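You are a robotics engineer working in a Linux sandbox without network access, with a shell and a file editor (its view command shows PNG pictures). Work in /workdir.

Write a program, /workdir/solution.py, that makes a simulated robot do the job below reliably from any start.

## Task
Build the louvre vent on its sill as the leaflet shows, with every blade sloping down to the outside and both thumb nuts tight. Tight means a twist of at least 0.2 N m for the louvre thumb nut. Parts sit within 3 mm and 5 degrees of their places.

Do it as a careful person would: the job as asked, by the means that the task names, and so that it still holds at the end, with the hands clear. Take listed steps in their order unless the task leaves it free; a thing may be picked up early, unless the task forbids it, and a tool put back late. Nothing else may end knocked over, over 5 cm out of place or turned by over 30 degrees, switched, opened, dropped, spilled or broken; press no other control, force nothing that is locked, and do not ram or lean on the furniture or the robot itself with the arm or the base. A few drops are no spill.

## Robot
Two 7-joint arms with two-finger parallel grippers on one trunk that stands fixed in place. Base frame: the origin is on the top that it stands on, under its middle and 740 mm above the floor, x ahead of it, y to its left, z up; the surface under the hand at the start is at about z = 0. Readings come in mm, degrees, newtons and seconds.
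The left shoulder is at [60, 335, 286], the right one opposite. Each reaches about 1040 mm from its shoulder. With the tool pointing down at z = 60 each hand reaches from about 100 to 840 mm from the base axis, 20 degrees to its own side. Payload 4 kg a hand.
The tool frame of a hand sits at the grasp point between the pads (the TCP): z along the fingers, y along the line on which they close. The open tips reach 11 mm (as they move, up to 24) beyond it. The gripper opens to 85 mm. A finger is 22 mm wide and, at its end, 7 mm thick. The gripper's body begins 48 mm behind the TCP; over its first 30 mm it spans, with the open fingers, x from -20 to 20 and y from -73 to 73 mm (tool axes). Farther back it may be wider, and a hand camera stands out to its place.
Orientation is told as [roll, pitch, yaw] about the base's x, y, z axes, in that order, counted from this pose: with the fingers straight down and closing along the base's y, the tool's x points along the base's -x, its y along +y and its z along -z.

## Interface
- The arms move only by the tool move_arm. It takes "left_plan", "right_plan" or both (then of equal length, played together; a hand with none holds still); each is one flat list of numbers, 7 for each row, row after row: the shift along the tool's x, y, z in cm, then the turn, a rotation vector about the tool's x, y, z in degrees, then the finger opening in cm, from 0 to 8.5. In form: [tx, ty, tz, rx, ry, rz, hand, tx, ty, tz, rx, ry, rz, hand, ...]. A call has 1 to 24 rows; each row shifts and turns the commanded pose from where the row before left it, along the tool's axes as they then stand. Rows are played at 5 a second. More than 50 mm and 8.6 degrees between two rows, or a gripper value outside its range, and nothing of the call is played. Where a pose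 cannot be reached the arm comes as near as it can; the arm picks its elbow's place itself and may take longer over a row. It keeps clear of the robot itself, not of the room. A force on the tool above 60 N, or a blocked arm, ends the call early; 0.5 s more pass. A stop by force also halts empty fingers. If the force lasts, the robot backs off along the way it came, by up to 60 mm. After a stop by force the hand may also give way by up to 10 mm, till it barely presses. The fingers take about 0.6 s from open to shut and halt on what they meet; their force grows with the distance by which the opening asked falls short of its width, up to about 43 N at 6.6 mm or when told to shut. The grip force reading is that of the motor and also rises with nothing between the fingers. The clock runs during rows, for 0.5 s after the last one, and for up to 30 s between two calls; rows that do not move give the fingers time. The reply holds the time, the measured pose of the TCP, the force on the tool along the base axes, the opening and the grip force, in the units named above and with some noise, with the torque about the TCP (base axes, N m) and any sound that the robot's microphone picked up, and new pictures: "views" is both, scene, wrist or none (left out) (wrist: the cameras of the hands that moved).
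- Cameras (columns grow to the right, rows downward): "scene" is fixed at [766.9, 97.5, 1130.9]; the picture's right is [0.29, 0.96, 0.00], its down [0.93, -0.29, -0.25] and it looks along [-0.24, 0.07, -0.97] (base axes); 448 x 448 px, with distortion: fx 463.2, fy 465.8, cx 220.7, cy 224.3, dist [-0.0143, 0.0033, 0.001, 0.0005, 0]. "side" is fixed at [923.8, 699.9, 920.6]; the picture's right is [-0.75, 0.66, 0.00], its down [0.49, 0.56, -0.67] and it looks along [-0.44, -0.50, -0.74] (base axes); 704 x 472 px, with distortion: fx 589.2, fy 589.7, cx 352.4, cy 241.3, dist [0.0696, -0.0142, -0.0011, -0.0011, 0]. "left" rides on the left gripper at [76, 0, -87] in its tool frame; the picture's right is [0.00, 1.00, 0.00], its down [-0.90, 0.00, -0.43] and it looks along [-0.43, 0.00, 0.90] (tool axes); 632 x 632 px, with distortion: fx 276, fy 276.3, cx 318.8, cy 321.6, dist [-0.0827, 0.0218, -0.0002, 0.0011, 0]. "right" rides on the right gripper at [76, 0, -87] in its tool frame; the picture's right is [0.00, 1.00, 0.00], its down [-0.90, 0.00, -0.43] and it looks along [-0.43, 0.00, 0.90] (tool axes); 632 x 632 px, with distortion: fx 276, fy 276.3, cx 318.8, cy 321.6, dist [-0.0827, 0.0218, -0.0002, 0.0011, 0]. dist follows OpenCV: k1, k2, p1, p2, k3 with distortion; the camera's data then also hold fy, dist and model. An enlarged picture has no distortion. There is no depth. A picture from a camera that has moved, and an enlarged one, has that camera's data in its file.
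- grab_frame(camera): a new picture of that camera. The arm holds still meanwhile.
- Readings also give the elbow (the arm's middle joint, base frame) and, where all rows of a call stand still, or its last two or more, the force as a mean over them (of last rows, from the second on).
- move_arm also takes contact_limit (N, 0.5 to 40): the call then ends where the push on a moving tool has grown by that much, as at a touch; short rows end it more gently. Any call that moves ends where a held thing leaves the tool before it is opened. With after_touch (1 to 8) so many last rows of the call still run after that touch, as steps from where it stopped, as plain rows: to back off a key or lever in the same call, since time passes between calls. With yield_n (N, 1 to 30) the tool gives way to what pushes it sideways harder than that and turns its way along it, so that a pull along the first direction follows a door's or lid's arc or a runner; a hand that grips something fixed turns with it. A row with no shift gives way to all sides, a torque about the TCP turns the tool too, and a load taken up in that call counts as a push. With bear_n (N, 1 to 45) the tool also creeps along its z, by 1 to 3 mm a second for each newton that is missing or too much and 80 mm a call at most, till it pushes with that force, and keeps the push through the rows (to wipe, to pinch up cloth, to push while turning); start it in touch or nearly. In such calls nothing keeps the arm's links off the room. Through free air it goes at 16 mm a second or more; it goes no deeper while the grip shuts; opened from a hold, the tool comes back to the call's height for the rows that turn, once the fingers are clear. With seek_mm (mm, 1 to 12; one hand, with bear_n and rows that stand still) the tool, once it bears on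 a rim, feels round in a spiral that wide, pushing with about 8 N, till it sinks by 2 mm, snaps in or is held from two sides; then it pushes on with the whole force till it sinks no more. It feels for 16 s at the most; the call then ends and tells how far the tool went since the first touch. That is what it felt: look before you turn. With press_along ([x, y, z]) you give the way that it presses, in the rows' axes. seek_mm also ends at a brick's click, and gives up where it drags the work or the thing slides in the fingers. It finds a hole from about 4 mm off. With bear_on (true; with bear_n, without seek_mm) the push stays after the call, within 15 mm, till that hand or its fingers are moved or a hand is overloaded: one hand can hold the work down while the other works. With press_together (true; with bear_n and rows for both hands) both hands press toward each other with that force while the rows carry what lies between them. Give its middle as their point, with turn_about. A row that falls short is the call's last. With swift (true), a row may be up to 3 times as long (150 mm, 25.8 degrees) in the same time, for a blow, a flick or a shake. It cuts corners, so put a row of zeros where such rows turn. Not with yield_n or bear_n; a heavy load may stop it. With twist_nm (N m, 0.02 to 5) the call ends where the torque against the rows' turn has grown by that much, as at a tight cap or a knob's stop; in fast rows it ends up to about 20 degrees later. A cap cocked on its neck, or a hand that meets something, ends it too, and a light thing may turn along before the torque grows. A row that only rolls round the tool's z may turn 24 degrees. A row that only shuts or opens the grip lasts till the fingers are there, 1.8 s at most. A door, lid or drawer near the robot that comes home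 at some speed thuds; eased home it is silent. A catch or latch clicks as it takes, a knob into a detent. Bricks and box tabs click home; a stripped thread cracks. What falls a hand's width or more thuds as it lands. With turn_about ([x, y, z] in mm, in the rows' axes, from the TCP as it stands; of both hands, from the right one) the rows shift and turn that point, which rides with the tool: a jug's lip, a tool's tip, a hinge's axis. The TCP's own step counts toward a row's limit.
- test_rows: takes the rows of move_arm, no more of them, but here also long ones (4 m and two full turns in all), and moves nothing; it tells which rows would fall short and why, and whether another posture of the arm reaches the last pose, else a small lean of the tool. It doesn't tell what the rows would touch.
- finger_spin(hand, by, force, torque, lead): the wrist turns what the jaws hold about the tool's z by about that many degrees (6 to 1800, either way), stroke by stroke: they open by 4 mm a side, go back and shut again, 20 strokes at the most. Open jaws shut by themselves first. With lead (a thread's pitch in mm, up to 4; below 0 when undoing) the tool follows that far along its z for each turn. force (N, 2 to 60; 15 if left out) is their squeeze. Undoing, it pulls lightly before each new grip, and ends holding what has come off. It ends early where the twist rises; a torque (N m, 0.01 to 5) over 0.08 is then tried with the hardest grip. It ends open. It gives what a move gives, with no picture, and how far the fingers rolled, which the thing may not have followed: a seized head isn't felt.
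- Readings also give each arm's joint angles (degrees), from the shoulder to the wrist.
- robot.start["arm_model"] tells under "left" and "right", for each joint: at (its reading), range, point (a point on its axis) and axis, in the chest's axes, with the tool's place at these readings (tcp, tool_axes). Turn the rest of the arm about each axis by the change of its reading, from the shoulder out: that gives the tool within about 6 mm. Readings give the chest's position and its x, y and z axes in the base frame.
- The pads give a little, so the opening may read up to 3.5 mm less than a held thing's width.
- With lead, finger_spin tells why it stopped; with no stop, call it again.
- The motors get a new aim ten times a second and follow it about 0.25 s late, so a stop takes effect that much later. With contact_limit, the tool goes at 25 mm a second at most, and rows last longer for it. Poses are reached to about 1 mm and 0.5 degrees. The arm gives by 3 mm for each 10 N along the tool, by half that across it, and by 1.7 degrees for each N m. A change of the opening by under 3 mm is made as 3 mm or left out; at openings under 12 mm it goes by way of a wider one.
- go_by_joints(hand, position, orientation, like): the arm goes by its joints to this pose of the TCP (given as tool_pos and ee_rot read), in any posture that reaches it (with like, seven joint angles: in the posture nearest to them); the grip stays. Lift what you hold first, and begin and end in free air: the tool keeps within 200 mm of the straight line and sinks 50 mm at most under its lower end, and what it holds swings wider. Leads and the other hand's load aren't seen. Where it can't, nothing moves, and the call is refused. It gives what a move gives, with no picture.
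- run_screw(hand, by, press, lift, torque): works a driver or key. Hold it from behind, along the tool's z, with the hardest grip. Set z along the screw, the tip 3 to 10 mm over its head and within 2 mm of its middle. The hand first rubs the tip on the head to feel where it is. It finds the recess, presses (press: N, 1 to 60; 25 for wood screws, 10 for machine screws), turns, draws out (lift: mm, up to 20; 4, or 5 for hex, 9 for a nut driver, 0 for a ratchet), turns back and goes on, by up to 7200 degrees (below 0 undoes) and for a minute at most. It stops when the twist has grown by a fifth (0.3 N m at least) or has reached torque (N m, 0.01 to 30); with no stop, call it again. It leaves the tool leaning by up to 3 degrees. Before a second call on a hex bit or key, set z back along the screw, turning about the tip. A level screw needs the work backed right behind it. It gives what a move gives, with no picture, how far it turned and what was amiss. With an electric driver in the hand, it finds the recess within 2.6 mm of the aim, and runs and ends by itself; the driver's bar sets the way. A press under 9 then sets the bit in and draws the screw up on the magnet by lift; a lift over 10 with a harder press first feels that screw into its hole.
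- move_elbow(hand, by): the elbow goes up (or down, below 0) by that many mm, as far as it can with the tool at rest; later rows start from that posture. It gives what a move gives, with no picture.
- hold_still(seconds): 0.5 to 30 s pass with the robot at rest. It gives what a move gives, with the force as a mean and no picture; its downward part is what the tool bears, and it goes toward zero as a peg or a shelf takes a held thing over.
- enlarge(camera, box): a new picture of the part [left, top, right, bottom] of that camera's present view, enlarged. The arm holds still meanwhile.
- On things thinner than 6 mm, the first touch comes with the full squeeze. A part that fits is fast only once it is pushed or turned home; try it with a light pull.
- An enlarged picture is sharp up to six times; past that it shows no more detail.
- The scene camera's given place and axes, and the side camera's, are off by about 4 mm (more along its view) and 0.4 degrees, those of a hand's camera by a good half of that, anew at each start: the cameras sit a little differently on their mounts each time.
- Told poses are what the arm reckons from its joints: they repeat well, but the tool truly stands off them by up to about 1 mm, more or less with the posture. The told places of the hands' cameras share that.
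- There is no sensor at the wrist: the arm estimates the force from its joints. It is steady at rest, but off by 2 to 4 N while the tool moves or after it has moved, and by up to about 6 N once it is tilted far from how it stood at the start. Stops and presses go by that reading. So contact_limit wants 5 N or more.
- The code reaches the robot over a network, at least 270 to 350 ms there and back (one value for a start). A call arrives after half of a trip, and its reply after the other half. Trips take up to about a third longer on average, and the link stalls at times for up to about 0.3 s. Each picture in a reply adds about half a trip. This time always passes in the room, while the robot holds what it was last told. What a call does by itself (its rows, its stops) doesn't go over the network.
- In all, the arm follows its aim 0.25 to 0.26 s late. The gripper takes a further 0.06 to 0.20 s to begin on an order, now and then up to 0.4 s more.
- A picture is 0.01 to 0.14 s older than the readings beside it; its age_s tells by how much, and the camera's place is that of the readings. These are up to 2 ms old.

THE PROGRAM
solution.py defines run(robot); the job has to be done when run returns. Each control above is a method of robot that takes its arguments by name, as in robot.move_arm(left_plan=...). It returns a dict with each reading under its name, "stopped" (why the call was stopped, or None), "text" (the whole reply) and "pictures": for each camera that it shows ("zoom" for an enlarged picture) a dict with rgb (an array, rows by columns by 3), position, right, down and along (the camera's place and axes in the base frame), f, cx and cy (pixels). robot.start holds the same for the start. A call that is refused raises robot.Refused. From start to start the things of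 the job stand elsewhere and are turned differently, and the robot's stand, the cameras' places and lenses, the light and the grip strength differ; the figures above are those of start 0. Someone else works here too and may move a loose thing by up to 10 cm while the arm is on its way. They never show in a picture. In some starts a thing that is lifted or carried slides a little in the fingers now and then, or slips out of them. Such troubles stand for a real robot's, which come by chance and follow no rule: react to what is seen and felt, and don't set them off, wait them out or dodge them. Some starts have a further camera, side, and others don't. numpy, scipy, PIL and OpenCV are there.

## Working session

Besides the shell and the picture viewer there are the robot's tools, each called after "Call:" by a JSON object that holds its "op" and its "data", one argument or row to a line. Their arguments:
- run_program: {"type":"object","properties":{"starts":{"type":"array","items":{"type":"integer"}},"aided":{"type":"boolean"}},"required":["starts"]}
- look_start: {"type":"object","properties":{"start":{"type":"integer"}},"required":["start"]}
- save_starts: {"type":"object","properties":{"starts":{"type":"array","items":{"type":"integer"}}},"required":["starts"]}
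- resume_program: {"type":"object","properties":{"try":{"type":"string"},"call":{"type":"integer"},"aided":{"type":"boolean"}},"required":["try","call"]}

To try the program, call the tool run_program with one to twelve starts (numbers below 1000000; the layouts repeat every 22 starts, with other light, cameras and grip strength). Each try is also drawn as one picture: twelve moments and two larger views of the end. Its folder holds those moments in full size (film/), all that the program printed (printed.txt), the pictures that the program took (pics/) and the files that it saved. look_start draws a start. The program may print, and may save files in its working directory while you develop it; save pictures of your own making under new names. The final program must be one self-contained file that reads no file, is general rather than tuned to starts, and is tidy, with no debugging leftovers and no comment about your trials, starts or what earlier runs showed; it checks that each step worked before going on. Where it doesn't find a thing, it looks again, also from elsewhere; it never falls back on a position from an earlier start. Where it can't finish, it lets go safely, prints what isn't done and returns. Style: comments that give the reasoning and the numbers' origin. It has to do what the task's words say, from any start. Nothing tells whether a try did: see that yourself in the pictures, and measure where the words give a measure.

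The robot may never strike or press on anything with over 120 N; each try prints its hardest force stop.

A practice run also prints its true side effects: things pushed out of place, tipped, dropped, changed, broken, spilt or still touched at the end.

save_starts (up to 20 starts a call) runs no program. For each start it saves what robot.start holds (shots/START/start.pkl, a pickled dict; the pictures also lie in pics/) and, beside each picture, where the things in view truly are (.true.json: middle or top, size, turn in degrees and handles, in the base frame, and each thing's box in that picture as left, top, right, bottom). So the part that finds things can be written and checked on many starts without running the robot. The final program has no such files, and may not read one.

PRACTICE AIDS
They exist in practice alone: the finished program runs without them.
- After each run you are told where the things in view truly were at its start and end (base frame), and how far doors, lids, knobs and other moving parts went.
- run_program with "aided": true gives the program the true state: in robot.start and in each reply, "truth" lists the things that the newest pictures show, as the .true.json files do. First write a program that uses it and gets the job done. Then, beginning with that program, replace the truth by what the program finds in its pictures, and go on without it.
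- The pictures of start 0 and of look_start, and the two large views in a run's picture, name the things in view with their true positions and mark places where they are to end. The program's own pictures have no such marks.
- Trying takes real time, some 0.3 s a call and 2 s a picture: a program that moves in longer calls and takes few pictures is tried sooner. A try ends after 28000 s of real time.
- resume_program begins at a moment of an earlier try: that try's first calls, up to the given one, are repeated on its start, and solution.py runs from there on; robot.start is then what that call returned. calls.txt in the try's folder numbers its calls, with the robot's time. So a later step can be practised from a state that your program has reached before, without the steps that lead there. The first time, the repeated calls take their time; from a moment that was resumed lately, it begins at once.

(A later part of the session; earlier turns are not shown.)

```bash
cd /workdir && ls && wc -l src/*.py
```

```text
build.sh
data.py
fixed.pkl
kin0.py
kin1.py
lg.sh
lib0.py
mk.py
mon.sh
mont.py
o1.txt
o2.txt
pics
runs
shots
sol.py
solution.py
src
src_bak_0345
src_bak_0730
start0
sub.py
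t1.py
t10.py
t11.py
t12.py
t13.py
t14.py
t15.py
t16.py
t17.py
t18.py
t19.py
t2.py
t20.py
t21.py
t22.py
t3.py
t4.py
t5.py
t6.py
t7.py
t8.py
t9.py
tri.py
v
   160 src/a_base.py
   214 src/b_shapes.py
   566 src/c_vision.py
   357 src/d_arm.py
   217 src/e_plan.py
   266 src/f_job.py
   445 src/g_build.py
   141 src/z_dev.py
  2366 total
```

```bash
cd /workdir && cat src/a_base.py src/b_shapes.py
```

```text
"""Builds the louvre vent as its leaflet shows.

Order: four times a pair of holders and a blade, then the two jamb channels, the head and the
two thumb nuts.  Every part is found by fitting its edges to hand-camera pictures, looked at
again just before it is gripped, measured in the fingers, set down by touch and checked by eye.

Lengths are mm, angles degrees, forces N.  Poses are 4 x 4 matrices in the robot's base frame.
The sill's own frame: x runs from the black holders' post to the grey holders' post, y points
to the inside (away from the OUTSIDE label), z is up and starts on the table.
"""
import collections
import contextlib
import copy
import functools
import heapq
import itertools

import cv2
import numpy as np
from scipy import ndimage
from scipy.spatial import ConvexHull
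from scipy.spatial.transform import Rotation

cv2.setNumThreads(1)    # the pictures are small: more threads only wait for each other

X, Y, Z = np.eye(3)
DOWN = np.diag([-1.0, 1.0, -1.0])   # the tool's axes when its orientation reads [0, 0, 0]


class Trouble(Exception):
    """A step did not work; the text says what was seen or felt."""


class Refusal(Trouble):
    """The robot would not take a call."""


class Slipped(Trouble):
    """What a hand held has left its fingers."""


# ------------------------------------------------------------------------------------ geometry

def unit(v):
    v = np.asarray(v, float)
    return v / np.linalg.norm(v, axis=-1, keepdims=True)


def pose(position=(0, 0, 0), axes=None):
    T = np.eye(4)
    T[:3, 3] = position
    if axes is not None:
        T[:3, :3] = axes
    return T


def shift(x=0.0, y=0.0, z=0.0):
    return pose((x, y, z))


def turn(axis, degrees):
    return pose(axes=Rotation.from_rotvec(np.asarray(axis) * degrees, degrees=True).as_matrix())


def twist(six):
    """The small motion with this shift and rotation vector."""
    return pose(six[:3], Rotation.from_rotvec(six[3:], degrees=True).as_matrix())


def inverse(T):
    return pose(-T[:3, :3].T @ T[:3, 3], T[:3, :3].T)


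def carry(T, points):
    return np.asarray(points) @ T[:3, :3].T + T[:3, 3]


def apart(A, B):
    """Shift and rotation vector that lead from pose A to pose B, in A's axes."""
    D = inverse(A) @ B
    return np.r_[D[:3, 3], Rotation.from_matrix(D[:3, :3]).as_rotvec(degrees=True)]


def between(A, B, share):
    return A @ twist(apart(A, B) * share)


def distance(A, B):
    return float(np.linalg.norm(A[:3, 3] - B[:3, 3]))


def angle(A, B):
    return float(np.linalg.norm(apart(A, B)[3:]))


def ramp(value, low, high):
    return np.clip((value - low) / (high - low), 0, 1)


def box(x, y, z, T=np.eye(4)):
    """A box between these limits as 15 numbers: middle, half sizes, axes."""
    limits = np.sort(np.array([x, y, z], float), axis=1)
    return np.r_[carry(T, limits.mean(1)), (limits[:, 1] - limits[:, 0]) / 2, T[:3, :3].ravel()]


def column(x, y, radius, z):
    """An upright eight-sided column as four boxes."""
    return np.array([box((-radius, radius), (-0.42 * radius, 0.42 * radius), z, shift(x, y) @ turn(Z, a))
                     for a in range(0, 180, 45)])


def move_boxes(T, boxes):
    """Boxes (k, 15) carried by one pose, or by n poses to give (n, k, 15)."""
    R, t = T[..., None, :3, :3], T[..., None, :3, 3]
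    middle = (R @ boxes[:, :3, None])[..., 0] + t
    axes = R @ boxes[:, 6:].reshape(-1, 3, 3)
    return np.concatenate([middle, np.broadcast_to(boxes[:, 3:6], middle.shape),
                           axes.reshape(middle.shape[:-1] + (9,))], -1)


def box_corners(b):
    signs = np.array(list(itertools.product((-1, 1), repeat=3)))
    return (signs * b[3:6]) @ b[6:].reshape(3, 3).T + b[:3]


def box_planes(b):
    normals = np.r_[b[6:].reshape(3, 3).T, -b[6:].reshape(3, 3).T]
    return np.c_[normals, -normals @ b[:3] - np.tile(b[3:6], 2)]


def point_gaps(points, boxes):
    """Distances (n, k) from points to boxes."""
    local = np.einsum('nki,kij->nkj', points[:, None] - boxes[:, :3], boxes[:, 6:].reshape(-1, 3, 3))
    return np.linalg.norm(np.maximum(np.abs(local) - boxes[:, 3:6], 0), axis=-1)


def box_gaps(a, b):
    """Gaps between boxes, pair by pair: the widest along the 15 axes that can separate them."""
    Ra, Rb = a[:, 6:].reshape(-1, 3, 3).swapaxes(1, 2), b[:, 6:].reshape(-1, 3, 3).swapaxes(1, 2)
    crossed = np.cross(Ra[:, :, None], Rb[:, None]).reshape(-1, 9, 3)
    size = np.linalg.norm(crossed, axis=-1, keepdims=True)
    axes = np.concatenate([Ra, Rb, crossed / np.maximum(size, 1e-3)], 1)
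    gap = np.abs(axes @ (b[:, :3] - a[:, :3])[..., None])
    gap -= np.abs(axes @ Ra.swapaxes(1, 2)) @ a[:, 3:6, None] + np.abs(axes @ Rb.swapaxes(1, 2)) @ b[:, 3:6, None]
    gap[:, 6:][size < 1e-3] = -np.inf
    return gap[..., 0].max(1)


def blocked(points, eye, solids):
    """Which points have one of these convex solids (arrays of planes) between them and the eye."""
    hidden = np.zeros(len(points), bool)
    for planes in solids:
        height = points @ planes[:, :3].T + planes[:, 3] + 0.1
        slope = (eye - points) @ planes[:, :3].T
        share = -height / np.where(np.abs(slope) < 1e-9, 1e-9, slope)
        enter = np.where(slope < 0, share, 0).max(1).clip(0)
        hidden |= enter < np.where(slope >= 0, share, 1).min(1).clip(None, 1)
    return hidden


# --------------------------------------------------------------------------------------- parts
# All sizes were triangulated from enlarged hand-camera pictures of the parts.

SILL_TOP = 20.0
POST_X = 112.5          # the posts stand this far either side of the sill's middle
POST_TOP = 179.5
STUD_TOP = 198.0
PITCH = 40.0            # a holder's height
FRAME_TOP = SILL_TOP + 4 * PITCH
HEAD_FOOT = FRAME_TOP - 7   # the head's skirt reaches down over the channels
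NUT_FOOT = HEAD_FOOT + 12
THREAD_START = 192.0    # a nut drops this far over its stud before the thread takes
RACK_FLOOR = 8.0        # the blades' lower edges in their rack
SLOTS = (-52.5, -17.5, 17.5, 52.5)


def prism(axis, low, high, outline):
    """Corners of a convex outline, given in the other two axes, drawn out along an axis."""
    return np.array([np.insert(np.array(p, float), axis, end) for end in (low, high) for p in outline])


def block(x, y, z):
    return box_corners(box(x, y, z))


def circle(radius, x=0.0, y=0.0, sides=16):
    a = np.arange(sides) * 2 * np.pi / sides
    return np.c_[x + radius * np.cos(a), y + radius * np.sin(a)]


def drawn(outline, z, up=1):
    """A closed line on a level face: the rim of a hole, say."""
    return np.c_[outline, np.full(len(outline), z)], up * Z


class Shape:
    """A part as convex solids, with the edges that a camera can see on it.

    points, tangents: samples of the edges; faces: the normals of the two faces at each;
    inside: points well within the outline from any side; boxes: what the planner keeps clear of;
    skin: points spread evenly over its convex hull, with their normals; lumps: the solids' corners;
    stripes: for a thing that is told by its stripes, points on them and points between them.
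    """

    def __init__(self, colour, solids, rims, boxes, spacing, stripes=None):
        self.colour, self.stripes = colour, stripes
        self.boxes = np.array(boxes)
        self.corners = np.concatenate(solids)
        self.middle = (self.corners.min(0) + self.corners.max(0)) / 2
        self.radius = np.linalg.norm(self.corners - self.middle, axis=1).max()
        hulls = [ConvexHull(s) for s in solids]
        self.solids = [np.unique(h.equations.round(6), axis=0) for h in hulls]
        edges = []
        for k, hull in enumerate(hulls):
            for i, j in zip(*np.nonzero(hull.neighbors > np.arange(len(hull.neighbors))[:, None])):
                normals = hull.equations[[i, hull.neighbors[i, j]], :3]
                if normals[0] @ normals[1] < 0.999:
                    edges.append((*hull.points[np.delete(hull.simplices[i], j)], normals, k))
        for line, normal in rims:
            edges += [(a, b, np.array([normal, normal]), -1) for a, b in zip(line, np.roll(line, 1, 0))]
        samples = []
        for a, b, normals, owner in edges:
            n = max(1, round(np.linalg.norm(b - a) / spacing))
            for p in a + (b - a) * (np.arange(n)[:, None] + 0.5) / n:
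                # Where two solids meet there is a seam, not an edge.
                if owner < 0 or not any(k != owner and (s[:, :3] @ p + s[:, 3]).max() < 0.05
                                        for k, s in enumerate(self.solids)):
                    samples.append((p, unit(b - a), normals, owner < 0, np.linalg.norm(b - a) / n))
        self.points, self.tangents, self.faces, self.rim, self.length = map(np.array, zip(*samples))
        self.sharp = self.rim | ((self.faces[:, 0] * self.faces[:, 1]).sum(1) < 0.76)
        random = np.random.default_rng(0)
        cloud = random.uniform(self.corners.min(0), self.corners.max(0), (4000, 3))
        within = np.any([(cloud @ s[:, :3].T + s[:, 3]).max(1) < 0 for s in self.solids], 0)
        self.inside = stripes[0] if stripes else cloud[within][:48]
        self.lumps = solids
        hull = ConvexHull(self.corners)
        facets = hull.points[hull.simplices]
        areas = np.linalg.norm(np.cross(facets[:, 1] - facets[:, 0], facets[:, 2] - facets[:, 0]), axis=1)
        chosen = np.searchsorted(np.cumsum(areas) / areas.sum(), (np.arange(64) + 0.5) / 64)
        self.skin = (random.dirichlet((1, 1, 1), 64)[:, None] @ facets[chosen])[:, 0], hull.equations[chosen, :3]

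    def edges_seen(self, T, eye, others=()):
        """Indices of the edge samples that show from the eye, and which of them are outline."""
        local = carry(inverse(T), eye)
        facing = (self.faces * unit(local - self.points)[:, None]).sum(-1) > 0.02
        outline = facing[:, 0] != facing[:, 1]
        index = np.nonzero(outline | (self.sharp & facing[:, 0]))[0]
        index = index[~blocked(self.points[index], local, self.solids)]
        index = index[~blocked(carry(T, self.points[index]), eye, others)]
        return index, outline[index]


def holder_shape(side, colour):
    """Origin: the foot of the bore.  The ledge faces -side * x and falls toward -y at 45 degrees."""
    ledge = (-21 * side, -10 * side)
    solids = [prism(1, -20, 20, [(x * side, z) for x, z in ((-10, 0), (10, 0), (10, 40), (-8, 40), (-10, 37))]),
              prism(0, *ledge, [(-14, 0), (20, 0), (20, 34), (16, 34), (-14, 4)]),
              prism(0, *ledge, [(-20, 0), (-14, 0), (-14, 4), (-20, 10)])]
    bore = [(-4.3, -9.3), (4.3, -9.3), (4.3, 9.3), (-4.3, 9.3)]
    return Shape(colour, solids, [drawn(bore, 40), drawn(bore, 0, -1)],
                 [box((-10, 10), (-20, 20), (0, 40)), box(ledge, (-20, 20), (0, 34))], 2.5)


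def sill_shape():
    end = POST_X + 28
    solids = [prism(0, -end, end, [(28, 0), (28, SILL_TOP), (-25, SILL_TOP), (-34, 14), (-34, 0)])]
    boxes, rims = [box((-end - 16, end + 16), (-50, 44), (0, 12)), box((-end, end), (-34, 28), (0, SILL_TOP))], []
    for s in (-1, 1):
        x = s * POST_X
        solids.append(prism(0, x - 4, x + 4, [(-9, SILL_TOP), (9, SILL_TOP), (9, POST_TOP - 4), (6.5, POST_TOP),
                                              (-6.5, POST_TOP), (-9, POST_TOP - 4)]))
        solids.append(np.r_[prism(2, POST_TOP, STUD_TOP - 1, circle(3, x)), drawn(circle(2, x), STUD_TOP)[0]])
        boxes += [box((x - 4, x + 4), (-9, 9), (0, POST_TOP)), box((x - 3, x + 3), (-3, 3), (0, STUD_TOP))]
        # The wooden stops at the corners, each with a hexagon screw.
        for y, t in ((28.2, 1), (-34.2, -1)):
            solids.append(block((s * (end - 22), s * (end + 0.2)), (y, y + 16 * t), (0, 10)))
            solids.append(block((s * (end + 0.2), s * (end + 16.2)), (y - 10 * t, y + 16 * t), (0, 10)))
            rims.append(drawn(circle(2.7, s * (end + 8.2), y + 8 * t, 6), 12))
    return Shape('green', solids, rims, boxes, 4.0)


def channel_shape():
    """Origin: the middle of its foot.  It is open toward +x; the flanges' ends are chamfered."""
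    solids = [block((-16, -14), (-22.5, 22.5), (0, 160))]
    solids += [prism(2, 0, 160, [(x, s * y) for x, y in ((-14, 20.5), (13, 20.5), (16, 22), (16, 22.5), (-14, 22.5))])
               for s in (-1, 1)]
    return Shape('green', solids, [], [box((-16, 16), (-22.5, 22.5), (0, 160))], 4.0)


# The leaflet is an A3 board that leans back by 30 degrees; its origin is the middle of its foot.
LEAN_BACK = turn(X, -30)
# Its dark patches (left, right, bottom, top, how dark): title, the two large views, the 12 steps.
PRINT = [(-197, -7, 274, 293, 0.8), (-18, 58, 20, 78, 0.8), (86, 195, 33, 57, 1.0), (82, 163, 84, 92, 0.5)] + [
    (80 * (k % 5) + a, 80 * (k % 5) + b, c - 87.5 * (k // 5), d - 87.5 * (k // 5), share) for k in range(12)
    for a, b, c, d, share in ((-192, -130, 193, 222, 0.55), (-190, -132, 222, 238, 0.25),
                              (-200, -192, 253, 270, 0.7), (-165, -123, 253, 270, 0.4))]
SHAPES = {
    'grey holder': holder_shape(1, 'grey'),
    'black holder': holder_shape(-1, 'black'),
    'sill': sill_shape(),
    'channel': channel_shape(),
    'blade': Shape('cream', [block((-101, 101), (-2.25, 2.25), (0, 45))], [],
                   [box((-101, 101), (-2, 2), (0, 45))], 3.0),
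    'rack': Shape('cream', [block((-101, 101), (y - 2, y + 2), (RACK_FLOOR, RACK_FLOOR + 45)) for y in SLOTS], [],
                  [box((-80, 80), (-75, 75), (0, 25))], 5.0,
                  [np.array(list(itertools.product(range(-88, 89, 16), ys, [RACK_FLOOR + 45]))) for ys in (SLOTS, (-35, 0, 35))]),
    'head': Shape('green', [block((-128.5, 128.5), (-26, 26), (0, 12))],
                  [drawn(circle(3.8, s * POST_X, 0, 12), 12) for s in (-1, 1)],
                  [box((-128.5, 128.5), (-26, 26), (0, 12))], 4.0),
    'nut': Shape('brass', [np.r_[prism(2, 4.7, 15.2, circle(13.6, sides=24)), drawn(circle(12.9, sides=24), 16)[0]],
                           prism(2, 0, 4.7, circle(8))],
                 [drawn(circle(3.4, sides=12), 16), drawn(circle(3.4, sides=12), 1, -1), drawn(circle(4.3, sides=12), 0, -1)],
                 [box((-13, 13), (-13, 13), (0, 16))], 3.0),
    'leaflet': Shape('cream', [carry(LEAN_BACK, block((-210, 210), (0, 2), (1, 302)))], [],
                     [box((-212, 212), (-2, 6), (0, 304), LEAN_BACK), box((-212, 212), (80, 190), (0, 130))], 12.0),
}


def resting(kind):
    """The poses in which a part can lie on the table, its middle over the origin; upright first."""
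    shape = SHAPES[kind]
    downs = {'holder': (-Z, X, -X, Y, -Y, Z), 'nut': (-Z, X, Z), 'channel': (-Z, X, -X, Y), 'blade': (-Y,)}
    poses = [pose(axes=Rotation.align_vectors([-Z], [down])[0].as_matrix()) @ pose(-shape.middle)
             for down in downs.get(kind.split()[-1], (-Z,))]
    return [shift(z=-carry(T, shape.corners)[:, 2].min()) @ T for T in poses]


def twins(kind, T):
    """The poses that look just like this one, but call for other grasps."""
    turns = {'blade': (X, (0, 180)), 'channel': (X, (0, 180)), 'nut': (Z, range(0, 180, 30))}
    axis, angles = turns.get(kind, (Z, (0,)))
    return [T @ pose(SHAPES[kind].middle) @ turn(axis, a) @ pose(-SHAPES[kind].middle) for a in angles]


def quarter_turns(kind, T):
    """0 for a part that stands upright, 1 on its side, 2 on its head.  A blade is used as it lies."""
    return 0 if kind == 'blade' else min(round(np.arccos(U[2, 2].clip(-1, 1)) * 2 / np.pi) for U in twins(kind, T))


def spins_freely(kind, T):
    return kind == 'nut' and T[2, 2] ** 2 > 0.9


class Thing:
    """Something on the table.  Its pose is where it was last seen or put."""

    def __init__(self, kind, where):
        self.kind, self.shape, self.pose = kind, SHAPES[kind], where
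        self.faint = False      # it was once taken for gone while it was there
        self.searches = 0       # how often it has been looked for in vain

    def middle(self):
        return carry(self.pose, self.shape.middle)

    def boxes(self):
        return move_boxes(self.pose, self.shape.boxes)

    def solids(self):
        # The rack is known by the blades in it, but these are things of their own.
        return [] if self.kind == 'rack' else [planes @ inverse(self.pose) for planes in self.shape.solids]


def joined(things):
    """One shape, in the base frame, with the edges and solids of all these things."""
    whole = copy.copy(things[0].shape)
    whole.points = np.concatenate([carry(t.pose, t.shape.points) for t in things])
    for name in ('tangents', 'faces'):
        setattr(whole, name, np.concatenate([getattr(t.shape, name) @ t.pose[:3, :3].T for t in things]))
    for name in ('rim', 'sharp', 'length'):
        setattr(whole, name, np.concatenate([getattr(t.shape, name) for t in things]))
    whole.solids = [planes for t in things for planes in t.solids()]
    return whole
```

```bash
cd /workdir && cat src/e_plan.py
```

```text
# ------------------------------------------------------------------------------ grasps and ways

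HIGH = CEILING + 28     # hands and what they hold travel with their lowest point up here
SHOULDER = np.array([60.0, 330, 286])
WRIST = 309.5           # from the TCP back to the wrist joint
WRIST_REACH = 685.0     # from the shoulder, with the elbow still bent by 40 degrees
STEEPEST = 62.0         # the most that the tool may lean from straight down

Grasp = collections.namedtuple('Grasp', 'tool width opening merit')     # tool: in the part's frame
Way = collections.namedtuple('Way', 'poses merit')                      # the part's poses; the last is its place
Plan = collections.namedtuple('Plan', 'merit arm start grasp way pick place')    # pick, place: postures


def pinches(point, closing, width, straight, leans, beyond, merit=1.0, aside=0.0, room=8.0):
    """Grasps round a point, both ways round, leant about the closing line from the straight
    approach, with the tips that far beyond the point and room to spare on either side."""
    grasps = []
    for lean, side in itertools.product(leans, (1, -1)):
        z = turn(closing, lean)[:3, :3] @ straight
        x = np.cross(closing, z)
        tool = pose(point + (beyond - tip_reach(width)) * z + aside * x, np.array([side * x, side * closing, z]).T)
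        grasps.append(Grasp(tool, width, width + 2 * room, merit))
    return grasps


def edge_on(grasp):
    """Whether this is a blade held by its faces, of which the hand's camera sees only one edge."""
    return grasp.width < 10


def edge_marks(grasp):
    """The places on that edge that tell how the blade sits, in the tool frame: the corner that is
    farthest to the camera's side, and a point next to the pads."""
    corners = carry(inverse(grasp.tool), [(x, 0, z) for x in (-101, 101) for z in (0, 45)])
    sight = corners - CAMERA[:3, 3]
    corner = corners[np.argmax(sight[:, 0] / sight[:, 2])]
    top = carry(inverse(grasp.tool), [(grasp.tool[0, 3] + 30 * np.sign(grasp.tool[0, 0]), 0, 45)])[0]
    return np.array([corner, top])


@functools.cache
def grasps_of(kind, fitting):
    """The ways to hold a part for fitting it, or else all: the others right a fallen part."""
    around, spare = range(0, 360, 15), []
    if kind.endswith('holder'):
        grasps = pinches(20 * Z, Y, 40, -Z, range(-90, 91, 5), 8)
        point = np.array([SHAPES[kind].middle[0], 0, 18])
        spare = pinches(point, Y, 40, -Z, around, 5, 0.8) + pinches(point + (0, 6, -5), X, 31, -Z, around, 4, 0.6)
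    elif kind == 'blade':
        def by_faces(places, leans):
            return [g for x in places for lean in leans
                    for g in pinches(x * X + 35 * Z, Y, 4.5, -Z, [lean], 10, (1 - abs(x) / 150) * (1 - abs(lean) / 150))]

        def by_edges(places, leans):
            # The tips stay a millimetre above a table on which it lies flat.
            return [g for x in places for lean in leans
                    for g in pinches(x * X + 22.5 * Z, Z, 45, -Y, [lean], 1.2, 0.4 - abs(x) / 400 - abs(lean) / 400, room=5)]

        # For fitting, a corner has to be in the camera's view, which reaches 49 degrees off its axis.
        grasps = [g for g in by_faces((0, -25, 25, -50, 50), (0, -15, 15, -30, 30))
                  if unit(carry(inverse(CAMERA), edge_marks(g)[0]))[2] > np.cos(np.radians(46))]
        grasps += by_edges((0, -25, 25), [0])
        spare = by_faces((0, -40, 40, -80, 80), range(-60, 61, 20)) + by_edges((-55, 55, -85, 85), (0, -25, 25))
    elif kind == 'channel':
        grasps = pinches(np.array([-3, 0, 145]), Y, 45, -Z, range(-30, 31, 15), 15)
        spare = pinches(np.array([0, 0, 135]), Y, 45, -Z, around, 5, 0.8)
        spare += [g for y in (-10, 10) for g in pinches(np.array([0, y, 135]), X, 32, -Z, np.sign(y) * np.array([-30, -45, -60]), 5, 0.6)]
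    elif kind == 'head':
        def across(x, lean):
            # Leaning, the tips stay higher, so that their corners clear the table.
            return pinches(x * X + 6 * Z, Y, 52, -Z, [lean], 3.5 - abs(lean) / 6.5, 1 - abs(x) / 100 - abs(lean) / 50)

        # Held 20 mm off its middle toward the hand's camera, one of its holes is in that camera's view.
        grasps = [g for x in (-20, 20) for lean in (0, -15, 15) for g in across(x, lean) if g.tool[0, 0] * x > 0]
        spare = [g for x in (0, -45, 45) for lean in (0, -15, 15, -30, 30) for g in across(x, lean)]
    else:
        grasps = pinches(11 * Z, Y, 26.4, -Z, [0], 7)
        spare = pinches(11 * Z, Y, 26.4, -Z, around, 3, 0.8)
        spare += [g for aside in (-7, 7) for g in pinches(11 * Z, Y, 26.4, -Z, around, 1, 0.4, aside)]
    return [g for g in grasps + ([] if fitting else spare)
            if hand_clearance(g.tool[None], hand_boxes(g.width)[6:], SHAPES[kind].boxes, -np.inf)[0] > 3]


def blade_seat(level, lean=45.0):
    """A blade with its lower edge in the holders' notch (at y -14, z 4), leaning to the inside."""
    return shift(0, -14, SILL_TOP + level * PITCH + 4) @ turn(X, lean) @ shift(z=2.25) @ turn(X, -2 * lean)


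def seat_of(kind, side, level):
    """Where a part belongs, in the sill's frame."""
    if kind == 'blade':
        return blade_seat(level)
    if kind == 'channel':
        return shift(side * (POST_X - 4), 0, SILL_TOP) @ turn(Z, 90 + 90 * side)
    return shift(side * POST_X, 0, {'head': HEAD_FOOT, 'nut': NUT_FOOT}.get(kind, SILL_TOP + level * PITCH))


def ways_to(kind, side, level):
    """The ways by which a part may come to its place, in the sill's frame."""
    seat = seat_of(kind, side, level)
    over = shift(side * POST_X, 0, STUD_TOP + 4)
    if kind == 'blade':
        # Where the hand has no room to lean all the way, the blade tips onto its ledges as it is let go.
        return [Way([shift(z=40) @ blade_seat(level, lean) @ turn(Z, yaw), blade_seat(level, lean) @ turn(Z, yaw)], merit)
                for lean, merit in ((45, 1.0), (35, 0.75), (25, 0.5)) for yaw in (0, 180)]
    if kind == 'channel':
        return [Way([seat @ shift(-35, 0, 1.5), seat], 1.0)]
    if kind == 'head':
        # It comes from the side, so that it does not hide the frame from the camera.
        return [Way([T @ turn(Z, yaw) for T in (shift(0, y, 10) @ over, over, seat)], 1.0) for yaw in (0, 180) for y in (-75, 75)]
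    if kind == 'nut':
        on = shift(z=THREAD_START - NUT_FOOT) @ seat
        return [Way([T @ turn(Z, yaw) for T in (over, on, on @ turn(Z, -120))], 1.0) for yaw in range(0, 360, 30)]
    return [Way([over, seat], 1.0)]


def way_down(T):
    """The way by which a part is set down on the table."""
    return Way([shift(z=25) @ T, T], 1.0)


def lean_of(tool):
    return float(np.degrees(np.arccos(np.clip(-tool[2, 2], -1, 1))))


def held_boxes(shape, grasp):
    return move_boxes(inverse(grasp.tool), shape.boxes)


def lifted(tool, boxes):
    """The pose straight above, from which the hand and these boxes on it can travel.  Far from
    both shoulders the hand leans back up there, or the arm would be too short."""
    toward = SHOULDER * [1, np.sign(tool[1, 3]), 1] - tool[:3, 3]
    for lean in range(0, 31, 5):
        T = pose(tool[:3, 3], turn(unit(np.cross(Z, toward)), lean)[:3, :3] @ tool[:3, :3])
        T = shift(z=max(HIGH - hand_clearance(T[None], boxes, (), most=np.inf)[0], 10)) @ T
        if np.linalg.norm(carry(T, -WRIST * Z) - toward - tool[:3, 3]) < WRIST_REACH:
            break
    return T


def way_in(shape, grasp, poses):
    """The tool's poses as it brings a part through these poses from the height of travel."""
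    tools = [T @ grasp.tool for T in poses]
    return [lifted(tools[0], np.r_[hand_boxes(grasp.width), held_boxes(shape, grasp)])] + tools


def way_out(grasp, tool):
    """The open hand's poses as it leaves a part: a finger under the part is drawn out first."""
    clear = tool @ shift(z=-30) if abs(tool[2, 1]) > 0.2 else shift(z=30) @ tool
    return [tool, clear, lifted(clear, hand_boxes(grasp.opening))]


def room_for(grasp, tools, obstacles):
    """How freely the hand passes through these poses: 1 with room to spare, 0 where it would touch.
    The pads often have to come close to something; that must not hide how close the rest comes."""
    poses = line_of(tools, 14)
    boxes = hand_boxes(grasp.opening)
    pads = np.r_[boxes[:2], hand_boxes(grasp.width)[:2]]
    if hand_clearance(poses, pads, ()).min() < 0.9:
        return 0.0
    close = hand_clearance(poses, pads, obstacles, -np.inf, 10).min()
    wide = hand_clearance(poses, boxes[2:], obstacles, 0, 22).min()
    return float(np.sqrt(ramp(close, 1, 8) * ramp(wide, 4, 22)))


def plans(arms, part, grasps, starts, ways, things, loose):
    """The choices of an arm, a start pose, a grasp and a way that bring a part to its place, best
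    first.  Each check can only lower a choice's merit, so only the leading choice is checked on."""
    obstacles = np.concatenate([POLE] + [t.boxes() for t in things if t is not part])
    movable = np.concatenate([POLE] + [t.boxes() for t in loose if t is not part])
    ways = [way for way in ways if hand_clearance(line_of([shift(z=HIGH) @ way.poses[0]] + way.poses, 20),
                                                  part.shape.boxes, movable, -np.inf).min() > 4]

    @functools.cache
    def path(g, s=None, w=None):
        tools = way_in(part.shape, grasps[g], [starts[s]] if w is None else ways[w].poses)
        return tools if w is None else tools + way_out(grasps[g], tools[-1])[1:]

    @functools.cache
    def room(g, **end):
        return room_for(grasps[g], path(g, **end), np.r_[obstacles, BASES])

    @functools.cache
    def posture(a, g, **end):
        other = PARKING[-arms[a].side]
        q, merit = best_posture(arms[a], path(g, **end), np.r_[obstacles, other])
        return q, merit * room_for(grasps[g], path(g, **end), other)

    choices = []
    for g, grasp in enumerate(grasps):
        leans = [[lean_of(T @ grasp.tool) for T in poses] for poses in (starts, [way.poses[-1] for way in ways])]
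        for (s, first), (w, _) in itertools.product(*([(k, v) for k, v in enumerate(x) if v < STEEPEST] for x in leans)):
            choices += [(-grasp.merit * ways[w].merit * (1 - (first / 100) ** 2), 0, a, s, g, w) for a in range(len(arms))]
    heapq.heapify(choices)
    while choices:
        merit, checked, a, s, g, w = heapq.heappop(choices)
        if checked == -4:
            yield Plan(-merit, arms[a], starts[s], grasps[g], ways[w], posture(a, g, s=s)[0], posture(a, g, w=w)[0])
            continue
        # The end with fewer poses goes first: one check there tells about many choices.
        end = {'s': s} if (checked % 2 == 0) == (len(starts) <= len(ways)) else {'w': w}
        factor = room(g, **end) if checked > -2 else np.sqrt(max(posture(a, g, **end)[1], 0))
        if factor > 0:
            heapq.heappush(choices, (merit * factor, checked - 1, a, s, g, w))


def viewpoints(target, far):
    """Tool poses whose camera has the target that far off, in the part of its picture that is free
    of the fingers."""
    poses = []
    for (lean, bearing), roll in itertools.product([(0, 0)] + [(28, b) for b in range(0, 360, 60)], range(0, 360, 45)):
        axes = turn(Z, bearing) @ turn(Y, lean) @ turn(Z, roll - bearing) @ pose(axes=DOWN)
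        poses.append(pose(target) @ axes @ shift(z=-far) @ turn(Y, 8) @ pose(-CAMERA[:3, 3]))
    return np.array(poses)
```

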